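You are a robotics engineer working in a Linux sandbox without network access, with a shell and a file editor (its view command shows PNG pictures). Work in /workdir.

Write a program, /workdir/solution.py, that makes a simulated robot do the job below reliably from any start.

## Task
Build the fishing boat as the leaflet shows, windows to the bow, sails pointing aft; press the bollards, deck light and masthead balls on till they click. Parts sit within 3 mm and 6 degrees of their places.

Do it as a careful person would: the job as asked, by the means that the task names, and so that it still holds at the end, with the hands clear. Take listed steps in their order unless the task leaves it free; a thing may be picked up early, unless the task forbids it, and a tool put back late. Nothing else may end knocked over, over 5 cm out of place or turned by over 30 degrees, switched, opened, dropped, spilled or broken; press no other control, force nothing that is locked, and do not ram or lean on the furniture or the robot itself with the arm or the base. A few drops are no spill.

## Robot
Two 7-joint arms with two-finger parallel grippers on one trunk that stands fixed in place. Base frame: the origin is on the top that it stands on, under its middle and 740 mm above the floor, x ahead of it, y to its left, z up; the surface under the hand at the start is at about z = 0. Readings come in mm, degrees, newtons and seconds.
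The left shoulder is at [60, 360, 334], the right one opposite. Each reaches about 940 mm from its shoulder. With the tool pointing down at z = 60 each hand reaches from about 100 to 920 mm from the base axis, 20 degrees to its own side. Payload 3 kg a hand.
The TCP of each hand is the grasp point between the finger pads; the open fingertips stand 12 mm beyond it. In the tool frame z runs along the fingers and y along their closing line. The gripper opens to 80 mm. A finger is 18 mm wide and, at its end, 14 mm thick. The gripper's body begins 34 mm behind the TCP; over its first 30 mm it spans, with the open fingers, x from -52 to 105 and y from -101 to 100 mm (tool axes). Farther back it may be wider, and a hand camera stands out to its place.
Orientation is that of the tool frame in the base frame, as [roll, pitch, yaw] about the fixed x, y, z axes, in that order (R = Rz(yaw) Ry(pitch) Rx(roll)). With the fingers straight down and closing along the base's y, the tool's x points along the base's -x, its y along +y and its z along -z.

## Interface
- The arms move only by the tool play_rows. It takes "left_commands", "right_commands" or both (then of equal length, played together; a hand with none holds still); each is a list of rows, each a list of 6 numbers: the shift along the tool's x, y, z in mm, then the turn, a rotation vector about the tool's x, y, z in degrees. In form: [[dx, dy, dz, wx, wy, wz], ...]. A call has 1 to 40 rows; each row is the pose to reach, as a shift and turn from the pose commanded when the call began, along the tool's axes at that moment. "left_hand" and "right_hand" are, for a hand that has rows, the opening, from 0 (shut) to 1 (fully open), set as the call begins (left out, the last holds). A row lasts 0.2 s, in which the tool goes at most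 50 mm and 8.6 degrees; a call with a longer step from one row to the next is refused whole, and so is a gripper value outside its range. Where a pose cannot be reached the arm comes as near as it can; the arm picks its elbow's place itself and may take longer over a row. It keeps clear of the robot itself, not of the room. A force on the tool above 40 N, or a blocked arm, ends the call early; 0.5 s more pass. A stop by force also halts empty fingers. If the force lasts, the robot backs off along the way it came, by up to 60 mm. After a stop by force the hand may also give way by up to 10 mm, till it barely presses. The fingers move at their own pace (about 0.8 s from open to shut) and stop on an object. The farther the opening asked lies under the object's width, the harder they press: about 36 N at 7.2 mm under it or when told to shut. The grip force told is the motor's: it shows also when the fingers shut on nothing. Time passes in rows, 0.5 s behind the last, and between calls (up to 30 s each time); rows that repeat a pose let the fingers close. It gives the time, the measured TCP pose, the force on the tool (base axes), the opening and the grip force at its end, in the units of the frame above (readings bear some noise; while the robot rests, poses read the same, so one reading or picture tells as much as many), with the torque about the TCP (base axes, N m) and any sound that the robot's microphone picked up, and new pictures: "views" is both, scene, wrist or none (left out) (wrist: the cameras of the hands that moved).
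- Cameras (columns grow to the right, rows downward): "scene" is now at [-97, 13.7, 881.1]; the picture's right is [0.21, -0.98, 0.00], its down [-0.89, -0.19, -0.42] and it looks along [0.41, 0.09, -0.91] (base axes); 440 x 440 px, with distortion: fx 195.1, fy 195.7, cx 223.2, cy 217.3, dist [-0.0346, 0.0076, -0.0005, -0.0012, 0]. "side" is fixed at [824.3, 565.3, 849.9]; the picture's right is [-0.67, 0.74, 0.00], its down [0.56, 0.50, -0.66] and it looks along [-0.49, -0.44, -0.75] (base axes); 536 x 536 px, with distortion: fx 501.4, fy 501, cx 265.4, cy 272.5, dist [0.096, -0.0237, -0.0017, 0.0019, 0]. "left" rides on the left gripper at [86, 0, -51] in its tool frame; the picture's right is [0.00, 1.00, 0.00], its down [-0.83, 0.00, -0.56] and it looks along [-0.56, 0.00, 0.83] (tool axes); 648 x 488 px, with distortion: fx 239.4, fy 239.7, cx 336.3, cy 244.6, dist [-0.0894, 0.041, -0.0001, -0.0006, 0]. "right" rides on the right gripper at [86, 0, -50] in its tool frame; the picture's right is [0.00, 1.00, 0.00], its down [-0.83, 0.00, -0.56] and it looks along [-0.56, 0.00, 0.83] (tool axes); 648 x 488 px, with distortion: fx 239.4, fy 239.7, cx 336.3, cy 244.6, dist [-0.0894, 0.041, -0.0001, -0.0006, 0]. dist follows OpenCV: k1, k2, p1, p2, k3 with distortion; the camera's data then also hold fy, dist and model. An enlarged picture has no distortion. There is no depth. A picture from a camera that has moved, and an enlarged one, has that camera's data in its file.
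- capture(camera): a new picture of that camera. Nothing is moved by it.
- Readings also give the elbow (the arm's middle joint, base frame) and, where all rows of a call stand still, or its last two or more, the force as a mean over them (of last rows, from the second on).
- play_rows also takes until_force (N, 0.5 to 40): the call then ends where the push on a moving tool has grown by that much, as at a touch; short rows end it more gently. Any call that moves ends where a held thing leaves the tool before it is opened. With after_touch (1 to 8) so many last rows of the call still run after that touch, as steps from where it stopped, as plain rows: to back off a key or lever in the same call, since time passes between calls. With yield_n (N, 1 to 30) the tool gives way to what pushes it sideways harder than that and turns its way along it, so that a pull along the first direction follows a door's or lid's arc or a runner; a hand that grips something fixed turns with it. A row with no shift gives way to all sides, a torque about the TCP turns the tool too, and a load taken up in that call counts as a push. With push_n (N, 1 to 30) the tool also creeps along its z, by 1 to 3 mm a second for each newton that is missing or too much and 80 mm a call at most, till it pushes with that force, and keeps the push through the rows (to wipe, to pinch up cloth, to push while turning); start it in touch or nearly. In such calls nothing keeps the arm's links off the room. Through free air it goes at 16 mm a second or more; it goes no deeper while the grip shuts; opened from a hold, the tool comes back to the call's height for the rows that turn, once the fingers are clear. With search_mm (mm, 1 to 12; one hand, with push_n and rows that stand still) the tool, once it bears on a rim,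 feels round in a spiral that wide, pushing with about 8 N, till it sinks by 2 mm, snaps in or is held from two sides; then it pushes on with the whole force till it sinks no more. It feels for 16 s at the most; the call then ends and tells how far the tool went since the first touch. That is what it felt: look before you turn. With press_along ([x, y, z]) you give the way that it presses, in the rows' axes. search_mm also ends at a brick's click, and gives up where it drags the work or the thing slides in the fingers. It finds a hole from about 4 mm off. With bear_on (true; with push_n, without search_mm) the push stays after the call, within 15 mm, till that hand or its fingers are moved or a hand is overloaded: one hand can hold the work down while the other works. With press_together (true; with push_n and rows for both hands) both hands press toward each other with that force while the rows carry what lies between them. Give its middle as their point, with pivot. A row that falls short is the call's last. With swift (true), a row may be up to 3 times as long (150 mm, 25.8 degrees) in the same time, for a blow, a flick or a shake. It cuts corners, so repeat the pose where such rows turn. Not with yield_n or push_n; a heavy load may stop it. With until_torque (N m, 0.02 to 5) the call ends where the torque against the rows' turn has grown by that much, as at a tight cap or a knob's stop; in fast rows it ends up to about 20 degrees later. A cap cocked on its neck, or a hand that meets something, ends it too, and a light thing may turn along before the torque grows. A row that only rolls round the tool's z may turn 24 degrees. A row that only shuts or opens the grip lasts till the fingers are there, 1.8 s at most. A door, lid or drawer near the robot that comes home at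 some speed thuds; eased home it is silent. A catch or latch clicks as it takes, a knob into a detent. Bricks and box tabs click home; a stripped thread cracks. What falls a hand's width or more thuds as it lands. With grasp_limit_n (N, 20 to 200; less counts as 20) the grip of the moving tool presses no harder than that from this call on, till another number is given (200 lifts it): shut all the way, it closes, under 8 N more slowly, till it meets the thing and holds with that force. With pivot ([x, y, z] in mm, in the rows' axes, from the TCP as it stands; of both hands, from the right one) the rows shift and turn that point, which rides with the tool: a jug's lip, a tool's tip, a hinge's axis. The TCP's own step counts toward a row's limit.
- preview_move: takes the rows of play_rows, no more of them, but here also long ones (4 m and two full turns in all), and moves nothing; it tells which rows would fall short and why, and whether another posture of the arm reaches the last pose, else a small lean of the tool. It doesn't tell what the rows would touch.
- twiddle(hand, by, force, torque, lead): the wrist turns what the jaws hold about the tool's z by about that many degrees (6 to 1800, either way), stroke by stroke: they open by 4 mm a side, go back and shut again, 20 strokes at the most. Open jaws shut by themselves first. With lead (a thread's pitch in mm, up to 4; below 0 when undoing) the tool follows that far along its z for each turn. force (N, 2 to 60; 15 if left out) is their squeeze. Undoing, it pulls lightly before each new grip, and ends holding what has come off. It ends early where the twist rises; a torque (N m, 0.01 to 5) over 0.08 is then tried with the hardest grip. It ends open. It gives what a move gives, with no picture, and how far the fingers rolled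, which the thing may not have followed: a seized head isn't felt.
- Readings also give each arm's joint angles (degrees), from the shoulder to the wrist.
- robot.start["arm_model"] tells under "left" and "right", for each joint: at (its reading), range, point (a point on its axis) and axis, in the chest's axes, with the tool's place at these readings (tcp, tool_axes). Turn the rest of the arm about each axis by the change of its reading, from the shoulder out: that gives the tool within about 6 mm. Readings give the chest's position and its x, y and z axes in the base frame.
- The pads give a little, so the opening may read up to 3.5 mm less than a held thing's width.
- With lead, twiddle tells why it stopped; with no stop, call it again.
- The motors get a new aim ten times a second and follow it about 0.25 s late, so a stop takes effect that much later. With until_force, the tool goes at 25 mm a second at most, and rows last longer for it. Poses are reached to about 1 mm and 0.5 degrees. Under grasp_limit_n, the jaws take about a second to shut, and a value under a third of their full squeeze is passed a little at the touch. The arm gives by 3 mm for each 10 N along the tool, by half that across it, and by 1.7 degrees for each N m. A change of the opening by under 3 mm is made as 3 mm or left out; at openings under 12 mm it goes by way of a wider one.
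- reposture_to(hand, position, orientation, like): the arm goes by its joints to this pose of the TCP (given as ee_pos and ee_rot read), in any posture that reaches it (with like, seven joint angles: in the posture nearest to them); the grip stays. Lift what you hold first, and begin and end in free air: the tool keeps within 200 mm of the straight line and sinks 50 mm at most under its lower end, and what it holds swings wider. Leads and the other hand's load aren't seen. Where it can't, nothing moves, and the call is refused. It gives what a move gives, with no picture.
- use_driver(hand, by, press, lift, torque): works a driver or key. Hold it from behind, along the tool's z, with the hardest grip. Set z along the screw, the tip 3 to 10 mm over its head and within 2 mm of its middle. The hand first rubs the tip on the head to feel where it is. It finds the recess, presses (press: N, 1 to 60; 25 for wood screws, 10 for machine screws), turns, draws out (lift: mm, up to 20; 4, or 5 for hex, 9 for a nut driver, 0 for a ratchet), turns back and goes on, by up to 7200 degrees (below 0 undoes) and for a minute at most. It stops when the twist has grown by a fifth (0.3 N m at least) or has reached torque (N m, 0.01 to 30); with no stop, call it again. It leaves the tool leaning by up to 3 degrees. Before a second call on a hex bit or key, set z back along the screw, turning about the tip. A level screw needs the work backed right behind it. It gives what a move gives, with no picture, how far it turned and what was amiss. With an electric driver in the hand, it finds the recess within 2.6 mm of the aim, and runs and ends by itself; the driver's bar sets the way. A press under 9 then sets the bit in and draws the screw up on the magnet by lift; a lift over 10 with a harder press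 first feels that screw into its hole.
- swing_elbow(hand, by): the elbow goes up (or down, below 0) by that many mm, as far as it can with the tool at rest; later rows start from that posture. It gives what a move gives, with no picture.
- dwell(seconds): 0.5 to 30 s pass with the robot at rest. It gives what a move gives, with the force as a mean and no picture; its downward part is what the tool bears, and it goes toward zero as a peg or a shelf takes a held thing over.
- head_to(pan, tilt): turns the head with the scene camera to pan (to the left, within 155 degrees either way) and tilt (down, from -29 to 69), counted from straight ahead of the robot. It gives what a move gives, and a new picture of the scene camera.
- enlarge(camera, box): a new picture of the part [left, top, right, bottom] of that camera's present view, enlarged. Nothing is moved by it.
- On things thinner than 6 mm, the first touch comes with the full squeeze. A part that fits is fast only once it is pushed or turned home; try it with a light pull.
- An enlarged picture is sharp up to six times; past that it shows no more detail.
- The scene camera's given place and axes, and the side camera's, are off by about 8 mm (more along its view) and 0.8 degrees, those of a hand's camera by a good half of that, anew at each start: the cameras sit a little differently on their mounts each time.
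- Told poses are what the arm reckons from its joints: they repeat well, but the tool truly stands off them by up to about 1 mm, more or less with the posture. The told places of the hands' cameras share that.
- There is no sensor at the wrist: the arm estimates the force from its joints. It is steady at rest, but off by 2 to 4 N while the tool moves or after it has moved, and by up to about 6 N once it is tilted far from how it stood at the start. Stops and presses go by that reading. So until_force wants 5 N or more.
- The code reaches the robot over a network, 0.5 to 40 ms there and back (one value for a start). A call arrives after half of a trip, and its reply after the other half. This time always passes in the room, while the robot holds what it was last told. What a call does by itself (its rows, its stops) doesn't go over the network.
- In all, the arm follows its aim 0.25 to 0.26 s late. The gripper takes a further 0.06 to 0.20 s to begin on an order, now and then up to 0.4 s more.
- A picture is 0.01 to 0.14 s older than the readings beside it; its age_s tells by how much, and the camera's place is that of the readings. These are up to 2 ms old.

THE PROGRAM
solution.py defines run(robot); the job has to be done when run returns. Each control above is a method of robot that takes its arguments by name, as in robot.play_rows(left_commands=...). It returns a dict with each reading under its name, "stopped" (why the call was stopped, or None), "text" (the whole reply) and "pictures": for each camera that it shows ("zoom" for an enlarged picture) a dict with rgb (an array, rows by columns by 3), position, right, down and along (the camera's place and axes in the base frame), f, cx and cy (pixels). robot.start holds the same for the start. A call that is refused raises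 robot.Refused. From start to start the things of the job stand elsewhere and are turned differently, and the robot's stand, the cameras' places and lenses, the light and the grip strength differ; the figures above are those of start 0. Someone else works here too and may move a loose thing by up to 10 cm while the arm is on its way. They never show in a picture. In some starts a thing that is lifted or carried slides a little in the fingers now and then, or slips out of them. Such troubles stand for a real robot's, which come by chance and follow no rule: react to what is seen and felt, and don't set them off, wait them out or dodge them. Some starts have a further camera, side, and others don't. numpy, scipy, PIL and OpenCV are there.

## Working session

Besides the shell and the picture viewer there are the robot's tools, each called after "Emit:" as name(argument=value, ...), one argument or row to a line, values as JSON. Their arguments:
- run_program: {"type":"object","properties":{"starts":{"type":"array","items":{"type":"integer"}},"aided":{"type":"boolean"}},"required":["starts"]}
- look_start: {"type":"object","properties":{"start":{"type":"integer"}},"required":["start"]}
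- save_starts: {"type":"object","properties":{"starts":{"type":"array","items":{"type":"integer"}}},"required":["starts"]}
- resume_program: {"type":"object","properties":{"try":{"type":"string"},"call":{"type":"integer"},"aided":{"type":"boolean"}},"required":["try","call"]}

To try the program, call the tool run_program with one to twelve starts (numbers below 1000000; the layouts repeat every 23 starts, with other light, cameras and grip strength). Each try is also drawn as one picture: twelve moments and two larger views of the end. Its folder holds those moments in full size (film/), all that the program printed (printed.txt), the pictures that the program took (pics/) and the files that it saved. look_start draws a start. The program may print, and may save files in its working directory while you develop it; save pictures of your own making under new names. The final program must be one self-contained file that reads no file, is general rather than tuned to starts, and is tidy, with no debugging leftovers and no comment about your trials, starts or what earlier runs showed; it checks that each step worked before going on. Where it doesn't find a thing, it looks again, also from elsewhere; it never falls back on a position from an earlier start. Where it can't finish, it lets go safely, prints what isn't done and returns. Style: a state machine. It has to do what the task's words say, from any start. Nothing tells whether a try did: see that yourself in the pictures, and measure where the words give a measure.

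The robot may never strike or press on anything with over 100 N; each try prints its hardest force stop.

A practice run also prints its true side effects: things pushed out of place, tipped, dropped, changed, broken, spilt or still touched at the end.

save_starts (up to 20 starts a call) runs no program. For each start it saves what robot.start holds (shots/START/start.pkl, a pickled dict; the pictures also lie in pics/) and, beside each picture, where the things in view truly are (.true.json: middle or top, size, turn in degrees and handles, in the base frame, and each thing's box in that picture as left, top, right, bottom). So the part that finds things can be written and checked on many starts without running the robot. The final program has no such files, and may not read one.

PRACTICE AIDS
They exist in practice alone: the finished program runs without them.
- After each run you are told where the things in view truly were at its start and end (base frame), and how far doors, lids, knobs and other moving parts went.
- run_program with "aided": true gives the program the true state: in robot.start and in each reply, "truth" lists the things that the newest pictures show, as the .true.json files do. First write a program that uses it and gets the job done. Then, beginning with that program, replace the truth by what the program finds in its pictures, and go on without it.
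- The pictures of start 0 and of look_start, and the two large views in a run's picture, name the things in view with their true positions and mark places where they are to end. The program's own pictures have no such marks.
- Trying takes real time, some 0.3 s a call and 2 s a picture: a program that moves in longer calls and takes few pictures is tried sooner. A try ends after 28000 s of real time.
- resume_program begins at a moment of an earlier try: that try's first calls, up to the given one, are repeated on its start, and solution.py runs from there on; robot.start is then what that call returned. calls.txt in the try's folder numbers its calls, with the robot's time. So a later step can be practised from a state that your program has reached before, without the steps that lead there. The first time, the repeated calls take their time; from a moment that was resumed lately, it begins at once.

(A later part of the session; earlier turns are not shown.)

View /workdir/v/a.png

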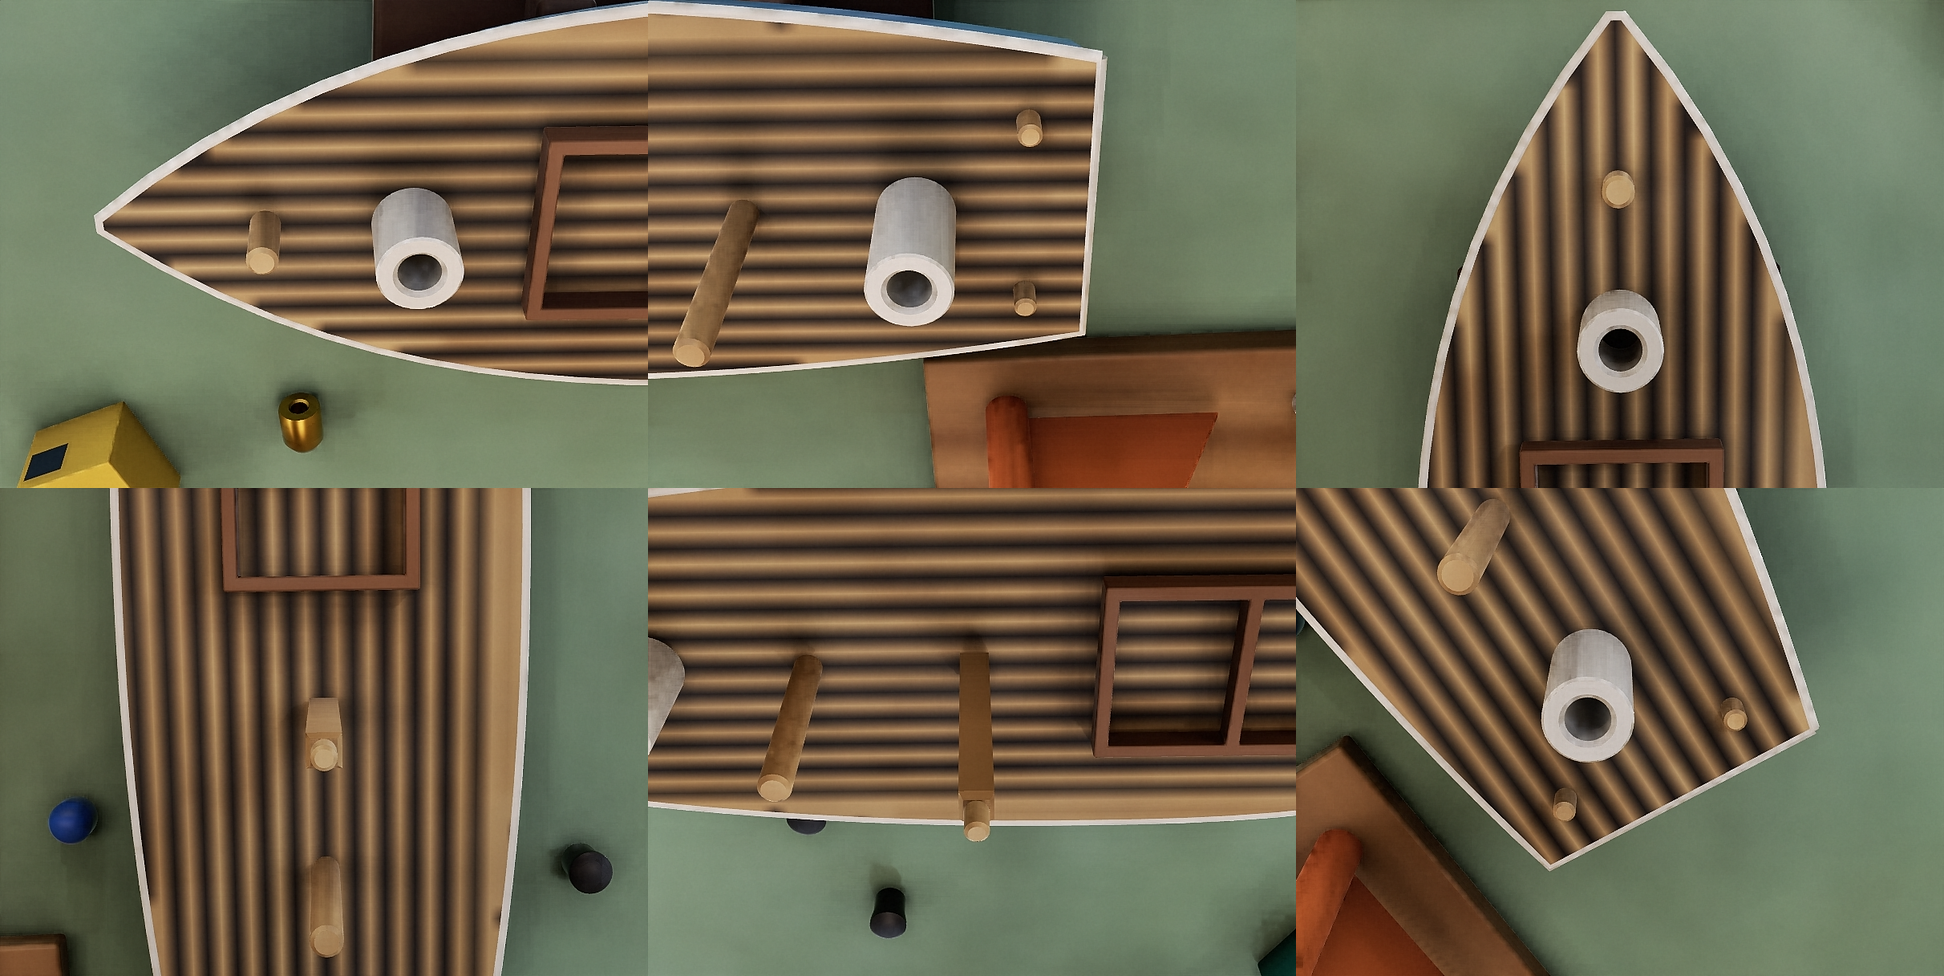

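```bash
cd /workdir; cat >> dev/x_lib.py <<'E'
    def cyl(s,h,p,R):
        S=np.array([60,360 if h=='left' else -360]); d=np.asarray(p[:2])-S
        az=np.degrees(np.arctan2(d[1],d[0])); yaw=np.degrees(np.arctan2(-R[0,1],R[1,1]))
        mid=-45 if h=='left' else 45
        rel=(yaw-az-mid+180)%360-180+mid
        lean=Rot.from_matrix(ori(yaw).T@R).as_rotvec(degrees=True)
        return np.r_[az,np.linalg.norm(d),p[2],rel,lean]
    def uncyl(s,h,c):
        S=np.array([60,360 if h=='left' else -360]); a=np.radians(c[0])
        return np.r_[S+c[1]*np.array([np.cos(a),np.sin(a)]),c[2]], ori(c[0]+c[3])@Rot.from_rotvec(c[4:],degrees=True).as_matrix()
    def go(s,h,p,R,z=None,grip=None,hold=2):
        a=s.cyl(h,*s.pose(h)); b=s.cyl(h,p,R); pts=[a]
        if z is not None:
            a2=a.copy(); a2[2]=max(z,a[2]); b2=b.copy(); b2[2]=max(z,b[2]); pts+=[a2,b2]
        pts.append(b); path=[]
        for u,v in zip(pts,pts[1:]):
            d=v-u
            n=int(np.ceil(max(np.linalg.norm([np.radians(d[0])*max(u[1],v[1]),d[1],d[2]])/45,(abs(d[0]+d[3])+np.linalg.norm(d[4:]))/8)))
            path+=[s.uncyl(h,u+d*k/n) for k in range(1,n+1)]
        if not path: path=[(p,R)]
        path+=[path[-1]]*hold
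        while path:
            p0,R0=s.pose(h); part,path=path[:36],path[36:]
            s.play(h,[np.r_[R0.T@(q-p0),Rot.from_matrix(R0.T@Q).as_rotvec(degrees=True)] for q,Q in part],grip)
        e=s.pose(h)[0]-p
        if np.linalg.norm(e)>1.5: print('short',h,np.round(p),np.round(e,1),s.r[h+'_joint angles'])
    def view(s,h,P,yaw,dist,tilt=0,off=0,z=230):
        R=ori(yaw,tilt); a=np.radians(34+off)
        t=np.array([86,0,-51.])+dist*np.array([-np.sin(a),0,np.cos(a)])
        s.go(h,np.asarray(P,float)-R@t,R,z)
E
sed -i "s/z=s.robot.enlarge(camera=cam,box=\[int(v) for v in box\])\['pictures'\]\['zoom'\]; s.keep/s.last=s.robot.enlarge(camera=cam,box=[int(v) for v in box]); z=s.last['pictures']['zoom']; s.keep/" dev/x_lib.py
cat > dev/x3.py <<'E'
def run(robot):
    x=X(robot); h='right'
    T={t['name']:np.array(t['centre']) for t in robot.start['truth']}
    x.go('left',[330,420,380],ori(0))
    def pv(h,p,R):
        p0,R0=x.pose(h)
        up=np.array([p[0],p[1],250.])
        rows=[[float(v) for v in np.r_[R0.T@(np.array(q)-p0),Rot.from_matrix(R0.T@R).as_rotvec(degrees=True)]] for q in (up,p)]
        r=robot.preview_move(**{h+'_commands':rows}); print('PV',h,p,r['text'], [k for k in r if k not in ('text',)])
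    pv('right',[166,-383,12],ori(0)); pv('right',[166,-383,12],ori(0,-35)); pv('right',[48,-111,15],ori(90)); pv('right',[48,-111,15],ori(0)); pv('right',[217,-316,15],ori(0)); pv('right',[176,403,15],ori(0)); pv('left',[166,-383,12],ori(0));pv('left',[81,43,12],ori(-90))
    for n,views in [('wheelhouse',((0,0,170),(110,30,190),(170,-5,170))),('cabin roof',((0,30,170),(100,10,190),(170,0,170))),('smokestack',((0,0,170),(90,30,190),(0,-20,200))),
        ('deck light',((20,-5,170),(110,30,170),(190,0,170))),('orange fish load',((0,0,170),(90,30,190),(140,0,170))),('winch drum',((90,-15,190),(90,30,190),(0,0,220))),('deckhouse',((90,30,200),(120,5,200),(170,10,200))),('teal fish load',((90,30,200),(120,5,200)))]:
        for k,(yaw,tilt,d) in enumerate(views):
            x.view(h,T[n],yaw,d,tilt)
            x.zoom_at(h,T[n],6 if n not in('deckhouse',) else 3.5,f'{n.replace(" ","_")}_{k}')
    print(x.last.keys())
    for n,P,views in [('ball',[372,122,8],((90,-10,200),(20,20,230),(150,0,220))),('bollard',[150,125,9],((120,0,200),(170,20,230))),('osail',[403,239,54],((0,0,330),(60,20,330),(90,-5,300))),('mast',[474,205,140],((0,0,200),(90,-10,220),(50,25,220))),('mastfoot',[474,205,20],((60,0,300),(120,-5,300))),('wsail',[399,342,48],((0,0,330),(60,20,330))),
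        ('collar',[390,416,8],((60,20,300),(90,25,280)))]:
        for k,(yaw,tilt,d) in enumerate(views):
            x.view(h,P,yaw,d,tilt,z=260)
            x.zoom_at(h,P,6,f'{n}_{k}')
        if n=='mastfoot': x.go('left',[330,420,600],ori(0))
    x.go(h,[350,-300,350],ori(0),260)
E
cat dev/x_lib.py dev/x3.py > solution.py
```

```text
(no output)
```

Emit:
run_program(
  starts=[0],
  aided=true,
)

```text
start 0: the program ran to its end; ended at 157 s after 91 calls; force stops 0; side effects: none; picture: runs/006_start0/film.png
truly, at the start (base frame, mm): boat hull middle [285.0, 40.0, 68.0], turned -90.0 degrees; deckhouse middle [132.0, -169.0, 13.0], turned -37.0 degrees; wheelhouse middle [432.0, -172.0, 16.0], turned -67.0 degrees; cabin roof middle [278.0, -305.0, 8.0], turned -59.0 degrees; red side lamp middle [362.0, 593.0, 9.0], turned -5.0 degrees; green side lamp middle [371.0, 528.0, 9.0], turned -174.0 degrees; smokestack middle [400.0, -322.0, 23.0], turned 97.0 degrees; teal fish load middle [105.0, -67.0, 12.0], turned -122.0 degrees; orange fish load middle [537.0, -183.0, 12.0], turned 130.0 degrees; winch drum middle [486.0, 61.0, 11.0], turned 165.0 degrees; mast middle [474.0, 205.0, 82.0], turned -88.0 degrees; orange sail middle [403.0, 239.0, 54.0], turned -88.0 degrees; mast middle [469.0, 355.0, 82.0], turned -88.0 degrees; white sail middle [399.0, 342.0, 48.0], turned -88.0 degrees; mast collar middle [390.0, 416.0, 8.0], turned -80.0 degrees; deck light middle [410.0, -94.0, 8.0], turned 17.0 degrees
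truly, at the end (base frame, mm): boat hull middle [285.0, 40.0, 68.0], turned -90.0 degrees; deckhouse middle [132.0, -169.0, 13.0], turned -37.0 degrees; wheelhouse middle [432.0, -172.0, 16.0], turned -67.0 degrees; cabin roof middle [278.0, -305.0, 8.0], turned -59.0 degrees; red side lamp middle [362.0, 593.0, 9.0], turned -5.0 degrees; green side lamp middle [371.0, 528.0, 9.0], turned -174.0 degrees; smokestack middle [400.0, -322.0, 23.0], turned 97.0 degrees; teal fish load middle [105.0, -67.0, 12.0], turned -122.0 degrees; orange fish load middle [537.0, -183.0, 12.0], turned 130.0 degrees; winch drum middle [486.0, 61.0, 11.0], turned 165.0 degrees; mast middle [474.0, 205.0, 82.0], turned -88.0 degrees; orange sail middle [403.0, 239.0, 54.0], turned -88.0 degrees; mast middle [469.0, 355.0, 82.0], turned -88.0 degrees; white sail middle [399.0, 342.0, 48.0], turned -88.0 degrees; mast collar middle [390.0, 416.0, 8.0], turned -80.0 degrees; deck light middle [410.0, -94.0, 8.0], turned 17.0 degrees
t the other arm; short by 212.0 mm and 0.0 degrees; no clear posture reaches the last pose from here) ['stopped', 'right hand would fall short', 'truth', 'pictures']
PV left [166, -383, 12] left hand would fall short: row 1, 2 (row 1: the arm would meet the other arm; short by 407.0 mm and 0.0 degrees; no clear posture reaches the last pose from here) ['stopped', 'left hand would fall short', 'truth', 'pictures']
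PV left [81, 43, 12] left hand would fall short: row 2 (row 2: the arm would meet the robot's body; short by 57.0 mm and 0.0 degrees; no clear posture reaches the last pose from here) ['stopped', 'left hand would fall short', 'truth', 'pictures']
short right [ 278. -306.  116.] [  1.1   0.5 110.3] [75.8, -92.1, -58.5, 173.8, -63.6, 104.1, -29.5]
short right [ 287. -307.   98.] [ -7.5   0.3 132.4] [75.0, -90.5, -57.0, 173.6, -62.2, 102.8, -30.1]
short right [ 336. -322.  122.] [ 14.1   6.8 107.7] [61.0, -78.7, -63.4, 170.9, -67.0, 75.2, 34.4]
short right [486.  97. 113.] [  1.1 -36.8 115.5] [163.6, -60.5, -95.5, 102.7, -63.3, 89.4, -7.7]
short right [ 132. -134.  125.] [-0.2 -0.5  1.5] [150.8, -58.9, -86.1, 159.9, -56.5, 87.0, 33.1]
short right [ 140. -183.  130.] [ -1.4  16.6 100.1] [118.9, -72.1, -48.8, 172.6, -46.7, 90.7, 3.2]
short right [ 137. -170.  131.] [ 0.9  1.7 99.8] [133.2, -97.5, -57.8, 173.8, -61.1, 112.1, -12.5]
short right [105. -32. 124.] [-0.7  0.1 16. ] [162.9, 5.7, -78.4, 147.5, 2.4, 61.5, -8.7]
dict_keys(['stopped', 'text', '5.96 times; it has an f, cx and cy of its own', 'truth', 'pictures'])
short right [379. 125. 154.] [ -1.7 -21.8 106.5] [163.7, -51.3, -92.5, 112.0, -50.1, 79.4, 37.7]
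short right [163. 103. 124.] [ 0.9 -1.  -1.1] [137.4, 18.6, -56.5, 141.5, 30.2, 31.5, -64.4]
short right [142. 126. 155.] [  4.3  -4.1 105.9] [142.8, -4.5, -57.8, 132.1, -23.3, 56.9, -61.7]
short right [304. 239. 277.] [-82.7 -50.   -7.7] [127.5, 21.3, -58.9, 110.8, 18.7, 66.7, -15.9]
short right [395. 225. 297.] [-136.7  -23.3  -21. ] [119.0, 27.4, -56.2, 101.8, 21.8, 74.2, -17.0]
short right [488. 222. 275.] [ -1.4 -11.3  -1.8] [65.1, 64.8, -41.8, 28.7, 33.8, 112.3, -10.2]
short right [391. 328. 291.] [-41.3   6.   -9.1] [74.3, 62.0, -29.0, 30.1, 30.6, 101.1, 27.4]
short right [385. 408. 222.] [-35.8 -73.8  59.1] [72.8, 61.5, -23.5, 30.1, 25.9, 100.6, 27.9]
short right [390. 429. 202.] [-40.5 -94.3  79.1] [71.8, 62.5, -21.8, 27.8, 24.6, 101.4, 28.0]
short right [ 350 -300  350] [-2.2  0.2  0.3] [49.4, -57.2, -31.0, 156.3, -26.3, 78.1, 37.6]
```

```bash
cd /workdir; R=runs/006_start0; grep PV $R/printed.txt | sed "s/\['stopped.*//"; python3 - <<'E'
import pickle,glob,os
for f in sorted(glob.glob('/workdir/runs/006_start0/*.pkl'),key=os.path.getmtime):
    d=pickle.load(open(f,'rb'))['state']; print(os.path.basename(f)[:-4],d['right_ee_pos'],d['right_ee_rot'][2],d['right_joint angles'])
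E
python3 mont.py v/a.png 4 0.75 $R/{wheelhouse_{0,1,2},cabin_roof_0,smokestack_{0,1},deck_light_{0,1,2},orange_fish_load_{0,1},winch_drum_0,deckhouse_0,teal_fish_load_0,ball_1,bollard_0,osail_1,osail_2,mast_0,mastfoot_0,wsail_1,collar_0}.png
```

```text
PV right [166, -383, 12] right hand would fall short: row 1, 2 (row 1: joint 2, 4 at its end (1 is at the shoulder); short by 131.0 mm and 0.0 degrees; no clear posture reaches the last pose from here) 
PV right [166, -383, 12] right hand would fall short: row 1, 2 (row 1: joint 2, 4 at its end (1 is at the shoulder); short by 209.0 mm and 14.0 degrees; no clear posture reaches the last pose from here) 
PV right [48, -111, 15] right hand would fall short: row 2 (row 2: joint 2, 4 at its end (1 is at the shoulder); short by 165.0 mm and 0.0 degrees; another posture of the arm reaches the last pose) 
PV right [48, -111, 15] right hand would fall short: row 2 (row 2: joint 2, 4 at its end (1 is at the shoulder); short by 165.0 mm and 0.0 degrees; no clear posture reaches the last pose from here; it does with the tool turned by [0.0, 15.0, 0.0] degrees about the base axes) 
PV right [217, -316, 15] right hand would fall short: row 1, 2 (row 1: joint 2, 4 at its end (1 is at the shoulder); short by 56.0 mm and 0.0 degrees; no clear posture reaches the last pose from here) 
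PV right [176, 403, 15] right hand would fall short: row 1, 2 (row 1: the arm would meet the other arm; short by 212.0 mm and 0.0 degrees; no clear posture reaches the last pose from here) 
PV left [166, -383, 12] left hand would fall short: row 1, 2 (row 1: the arm would meet the other arm; short by 407.0 mm and 0.0 degrees; no clear posture reaches the last pose from here) 
PV left [81, 43, 12] left hand would fall short: row 2 (row 2: the arm would meet the robot's body; short by 57.0 mm and 0.0 degrees; no clear posture reaches the last pose from here) 
wheelhouse_0 [422.8, -172.5, 106.6] -180.0 [29.1, 4.4, -1.7, 154.7, 0.4, 20.9, 27.0]
wheelhouse_1 [419.6, -137.8, 117.8] -69.9 [36.7, 9.1, 2.9, 143.0, -40.8, 47.1, -37.1]
wheelhouse_2 [448.7, -175.4, 104.5] -9.8 [48.5, 8.9, -22.2, 147.7, 13.6, 28.6, -155.9]
cabin_roof_0 [315.4, -304.5, 90.9] 179.7 [14.1, 0.1, -4.2, 160.9, 6.4, 48.7, 4.6]
cabin_roof_1 [279.4, -305.9, 226.7] -80.8 [75.8, -92.1, -58.5, 173.8, -63.6, 104.1, -29.5]
cabin_roof_2 [279.4, -306.3, 230.3] -81.0 [75.0, -90.5, -57.0, 173.6, -62.2, 102.8, -30.1]
smokestack_0 [390.0, -322.1, 113.0] 179.9 [79.4, -58.6, -90.7, 161.1, -79.4, 60.2, 57.6]
smokestack_1 [400.2, -286.6, 125.7] -89.9 [109.7, -55.0, -89.2, 151.6, -77.8, 89.5, -11.8]
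smokestack_2 [350.6, -315.2, 229.7] -160.7 [61.0, -78.7, -63.4, 170.9, -67.0, 75.2, 34.4]
deck_light_0 [394.3, -99.4, 96.4] -160.0 [130.3, -48.9, -102.4, 147.4, -80.0, 48.5, 71.2]
deck_light_1 [396.9, -58.9, 90.7] -70.1 [158.7, -55.6, -105.6, 130.0, -75.9, 87.2, -10.0]
deck_light_2 [418.9, -92.3, 97.3] 10.1 [128.8, -78.3, -96.7, 140.0, -87.5, 76.9, -102.2]
orange_fish_load_0 [528.7, -183.5, 102.0] 179.9 [125.4, -54.2, -106.4, 131.3, -69.8, 56.1, 65.3]
orange_fish_load_1 [537.1, -146.7, 114.3] -89.8 [148.3, -59.5, -106.2, 115.6, -74.9, 93.1, -14.5]
orange_fish_load_2 [543.6, -189.0, 102.1] -40.2 [121.0, -76.7, -97.9, 127.9, -83.8, 75.6, -72.7]
winch_drum_0 [485.5, 13.9, 108.2] -89.8 [143.5, -74.0, -102.9, 123.7, -81.7, 55.8, -6.7]
winch_drum_1 [487.1, 59.9, 228.9] -90.0 [163.6, -60.5, -95.5, 102.7, -63.3, 89.4, -7.7]
winch_drum_2 [449.1, 60.8, 143.1] 180.0 [160.4, -54.0, -106.8, 117.8, -62.3, 61.1, 85.5]
deckhouse_0 [131.8, -134.5, 126.8] -89.9 [150.8, -58.9, -86.1, 159.9, -56.5, 87.0, 33.1]
deckhouse_1 [138.5, -166.0, 229.7] -70.1 [118.9, -72.1, -48.8, 172.6, -46.7, 90.7, 3.2]
deckhouse_2 [138.3, -168.3, 230.4] -40.3 [133.2, -97.5, -57.8, 173.8, -61.1, 112.1, -12.5]
teal_fish_load_0 [104.3, -31.9, 140.3] -89.9 [162.9, 5.7, -78.4, 147.5, 2.4, 61.5, -8.7]
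teal_fish_load_1 [113.0, -80.7, 128.5] -59.9 [133.7, -34.5, -68.2, 170.2, -57.1, 43.9, -0.5]
ball_0 [372.1, 76.8, 115.9] -90.0 [163.7, -44.2, -114.1, 130.5, -61.0, 37.1, 2.4]
ball_1 [377.6, 102.8, 260.3] -128.7 [163.7, -51.3, -92.5, 112.0, -50.1, 79.4, 37.7]
ball_2 [402.7, 103.1, 139.8] -30.1 [163.5, -72.1, -97.3, 115.6, -76.5, 76.1, -53.6]
bollard_0 [163.8, 101.6, 122.7] -59.6 [137.4, 18.6, -56.5, 141.5, 30.2, 31.5, -64.4]
bollard_1 [146.7, 122.2, 260.7] -19.1 [142.8, -4.5, -57.8, 132.1, -23.3, 56.9, -61.7]
osail_0 [221.8, 189.0, 268.9] -103.7 [127.5, 21.3, -58.9, 110.8, 18.7, 66.7, -15.9]
osail_1 [258.1, 201.4, 275.9] -107.2 [119.0, 27.4, -56.2, 101.8, 21.8, 74.2, -17.0]
osail_2 [403.6, 139.6, 243.6] -89.8 [105.6, 22.3, -54.3, 114.4, 26.9, 51.2, -53.0]
mast_0 [448.2, 205.5, 255.2] -180.0 [100.9, 45.3, -61.2, 88.5, 41.6, 71.1, 32.9]
mast_1 [473.6, 145.3, 263.3] -89.9 [94.2, 26.8, -50.4, 105.5, 33.9, 53.4, -61.4]
mast_2 [486.7, 210.5, 272.9] -124.2 [65.1, 64.8, -41.8, 28.7, 33.8, 112.3, -10.2]
mastfoot_0 [433.4, 133.4, 217.6] -119.9 [104.1, 32.9, -57.5, 108.5, 32.9, 57.1, -28.2]
mastfoot_1 [523.2, 120.0, 209.9] -60.0 [81.5, 35.0, -43.2, 98.2, 33.6, 58.2, -94.8]
wsail_0 [300.3, 342.1, 271.1] -179.9 [104.7, 53.4, -57.1, 67.7, 43.4, 79.8, 52.5]
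wsail_1 [349.5, 333.7, 281.8] -146.6 [74.3, 62.0, -29.0, 30.1, 30.6, 101.1, 27.4]
collar_0 [349.6, 334.2, 280.9] -146.1 [72.8, 61.5, -23.5, 30.1, 25.9, 100.6, 27.9]
collar_1 [349.5, 334.3, 281.1] -145.6 [71.8, 62.5, -21.8, 27.8, 24.6, 101.4, 28.0]
```

View /workdir/v/a.png

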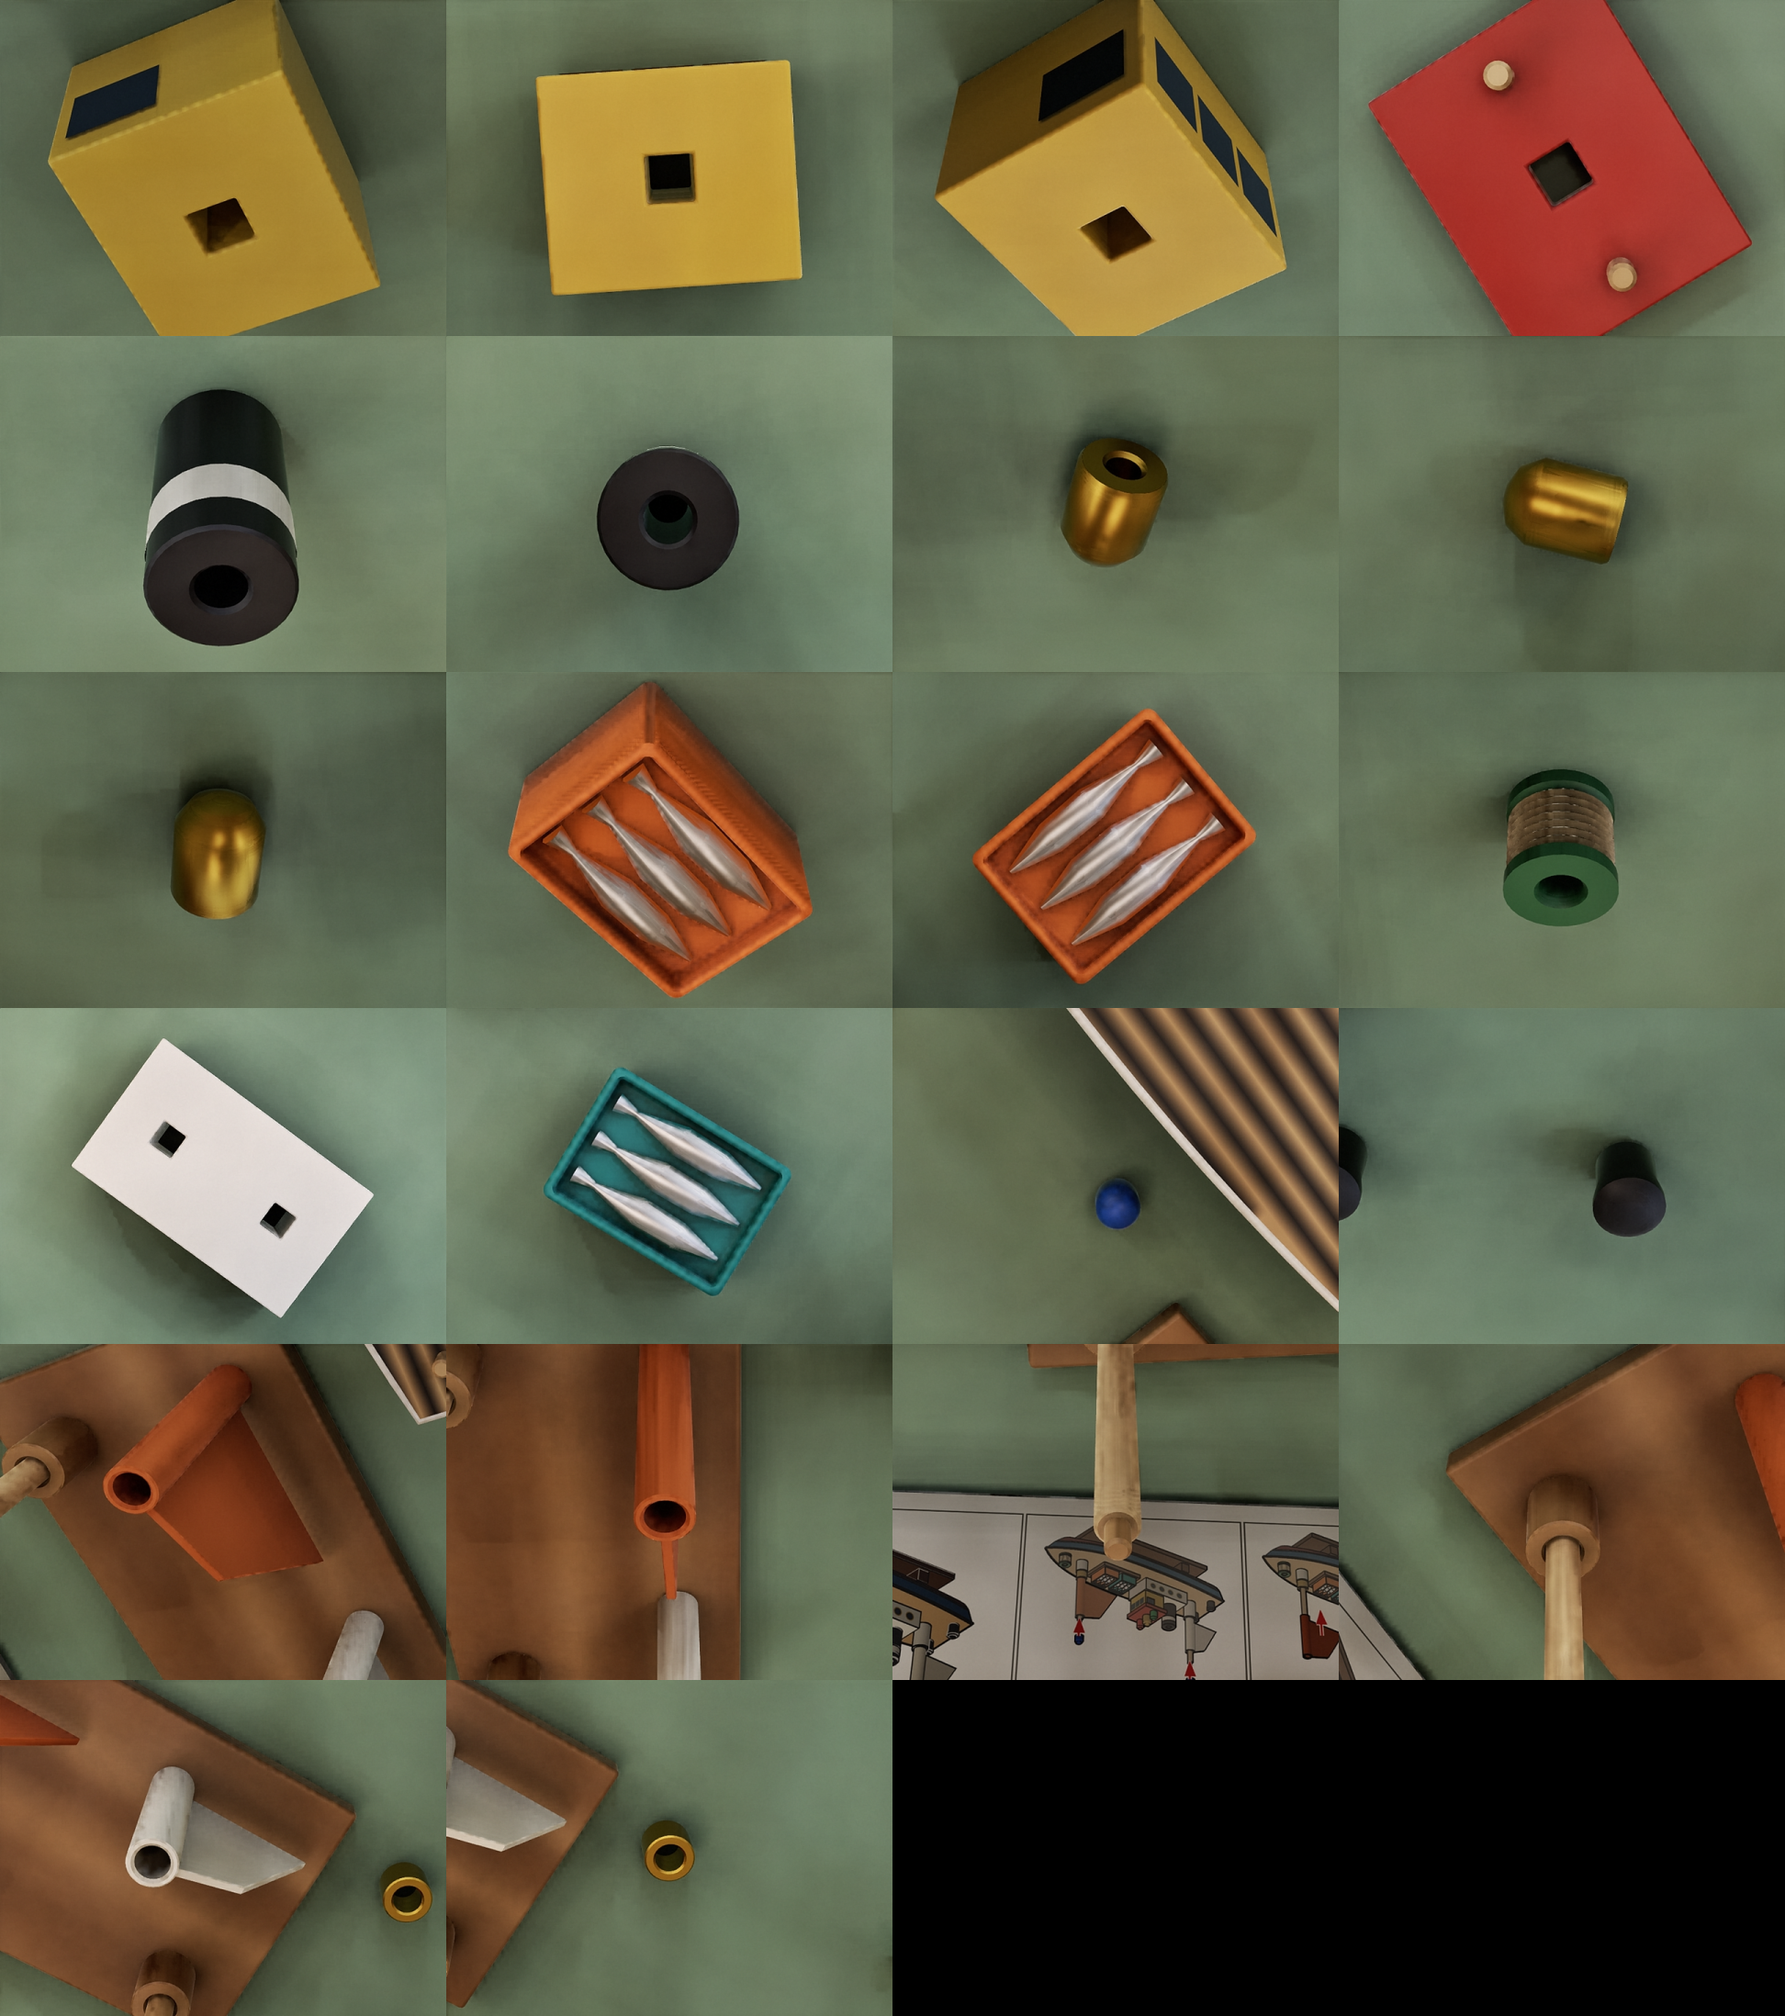

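```bash
cd /workdir/dev; cat >> off.py <<'E'
CAL0=np.load('/workdir/dev/cal0_right.npy')
def ray(d,u,v,c=CAL0):
    o,C=corrected(d,c); r=C@np.array([(u+.5-d['cx'])/d['f'],(v+.5-d['cy'])/d['f'],1]); return o,r/np.linalg.norm(r)
def tri(obs):
    A=np.zeros((3,3));b=np.zeros(3)
    for d,u,v in obs:
        o,r=ray(d,u,v); M=np.eye(3)-np.outer(r,r); A+=M; b+=M@o
    return np.linalg.solve(A,b)
def on(d,u,v,axis,val):
    o,r=ray(d,u,v); return o+r*(val-o[axis])/r[axis]
E
python3 - <<'E'
from off import *
R='/workdir/runs/005_start0/hull_'
a,b,c,d,e,f=[load(R+n) for n in ['0_0','0_3','2_0','2_2','3_2','1_3']]
def H(p): return np.round([-(p[1]-40),p[0]-285,p[2]],1)
print('fore sock',H(tri([(a,419,272),(c,1620-1296,348)])))
print('winch peg',H(tri([(a,262,262),(c,1618-1296,191)])))
print('bow',H(tri([(a,96,224),(c,1616-1296,11)])))
print('aft sock',H(tri([(b,909-648,289),(f,1587-1296,719-488)])))
print('round post',H(tri([(b,691-648,353),(f,1458-1296,575-488),(d,327,942-488),(e,773-648,790-488)])))
print('sq post',H(tri([(d,323,755-488),(e,977-648,831-488)])))
print('boll1',H(tri([(b,1030-648,137),(f,1735-1296,718-488)])))
print('boll2',H(tri([(b,1025-648,307),(f,1563-1296,812-488)])))
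print('stern1',H(tri([(b,1106-648,60),(f,1817-1296,730-488)])))
print('stern2',H(tri([(b,1085-648,335),(f,1549-1296,869-488)])))
print('hold aft1',H(tri([(d,223,590-488),(e,1105-648,588-488)])))
print('hold aft2',H(tri([(d,419,588-488),(e,1093-648,756-488)])))
print('hold fore',H(tri([(a,547,141),(c,1724-1296,450)])),H(tri([(a,524,318),(c,1520-1296,451)])))
print('sq base',H(tri([(d,308,699-488),(e,961-648,654-488)])))
print('sq shoulder',H(on(e,961-648,791-488,0,289)),H(on(e,994-648,791-488,0,289)))
print('inner',[H(on(e,u-648,v-488,2,72)) for u,v in [(1119,601),(1250,601),(1224,745),(1108,745),(1265,601)]])
E
```

```text
fore sock [102.2  -0.3  84. ]
winch peg [140.2  -0.2  78.9]
bow [184.5  -0.3  60.6]
aft sock [-136.    -0.5   96.7]
round post [-90.6  -0.4 119. ]
sq post [-4.31e+01 -1.00e-01  1.35e+02]
boll1 [-164.8  -26.6   70.4]
boll2 [-165.1   25.7   70. ]
stern1 [-182.7  -42.9   62.4]
stern2 [-182.9   42.2   61.5]
hold aft1 [-8.7 26.8 69. ]
hold aft2 [ -8.7 -27.1  68.6]
hold fore [ 71.2 -27.5  69.9] [70.9 26.5 68.6]
sq base [-43.5   3.5  60. ]
sq shoulder [-46.7   4.  126. ] [-39.3   4.  126.2]
inner [array([-5.6, 24.4, 72. ]), array([28.5, 24. , 72. ]), array([ 28.1, -21.3,  72. ]), array([ -5.2, -20.9,  72. ]), array([32.5, 24. , 72. ])]
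```

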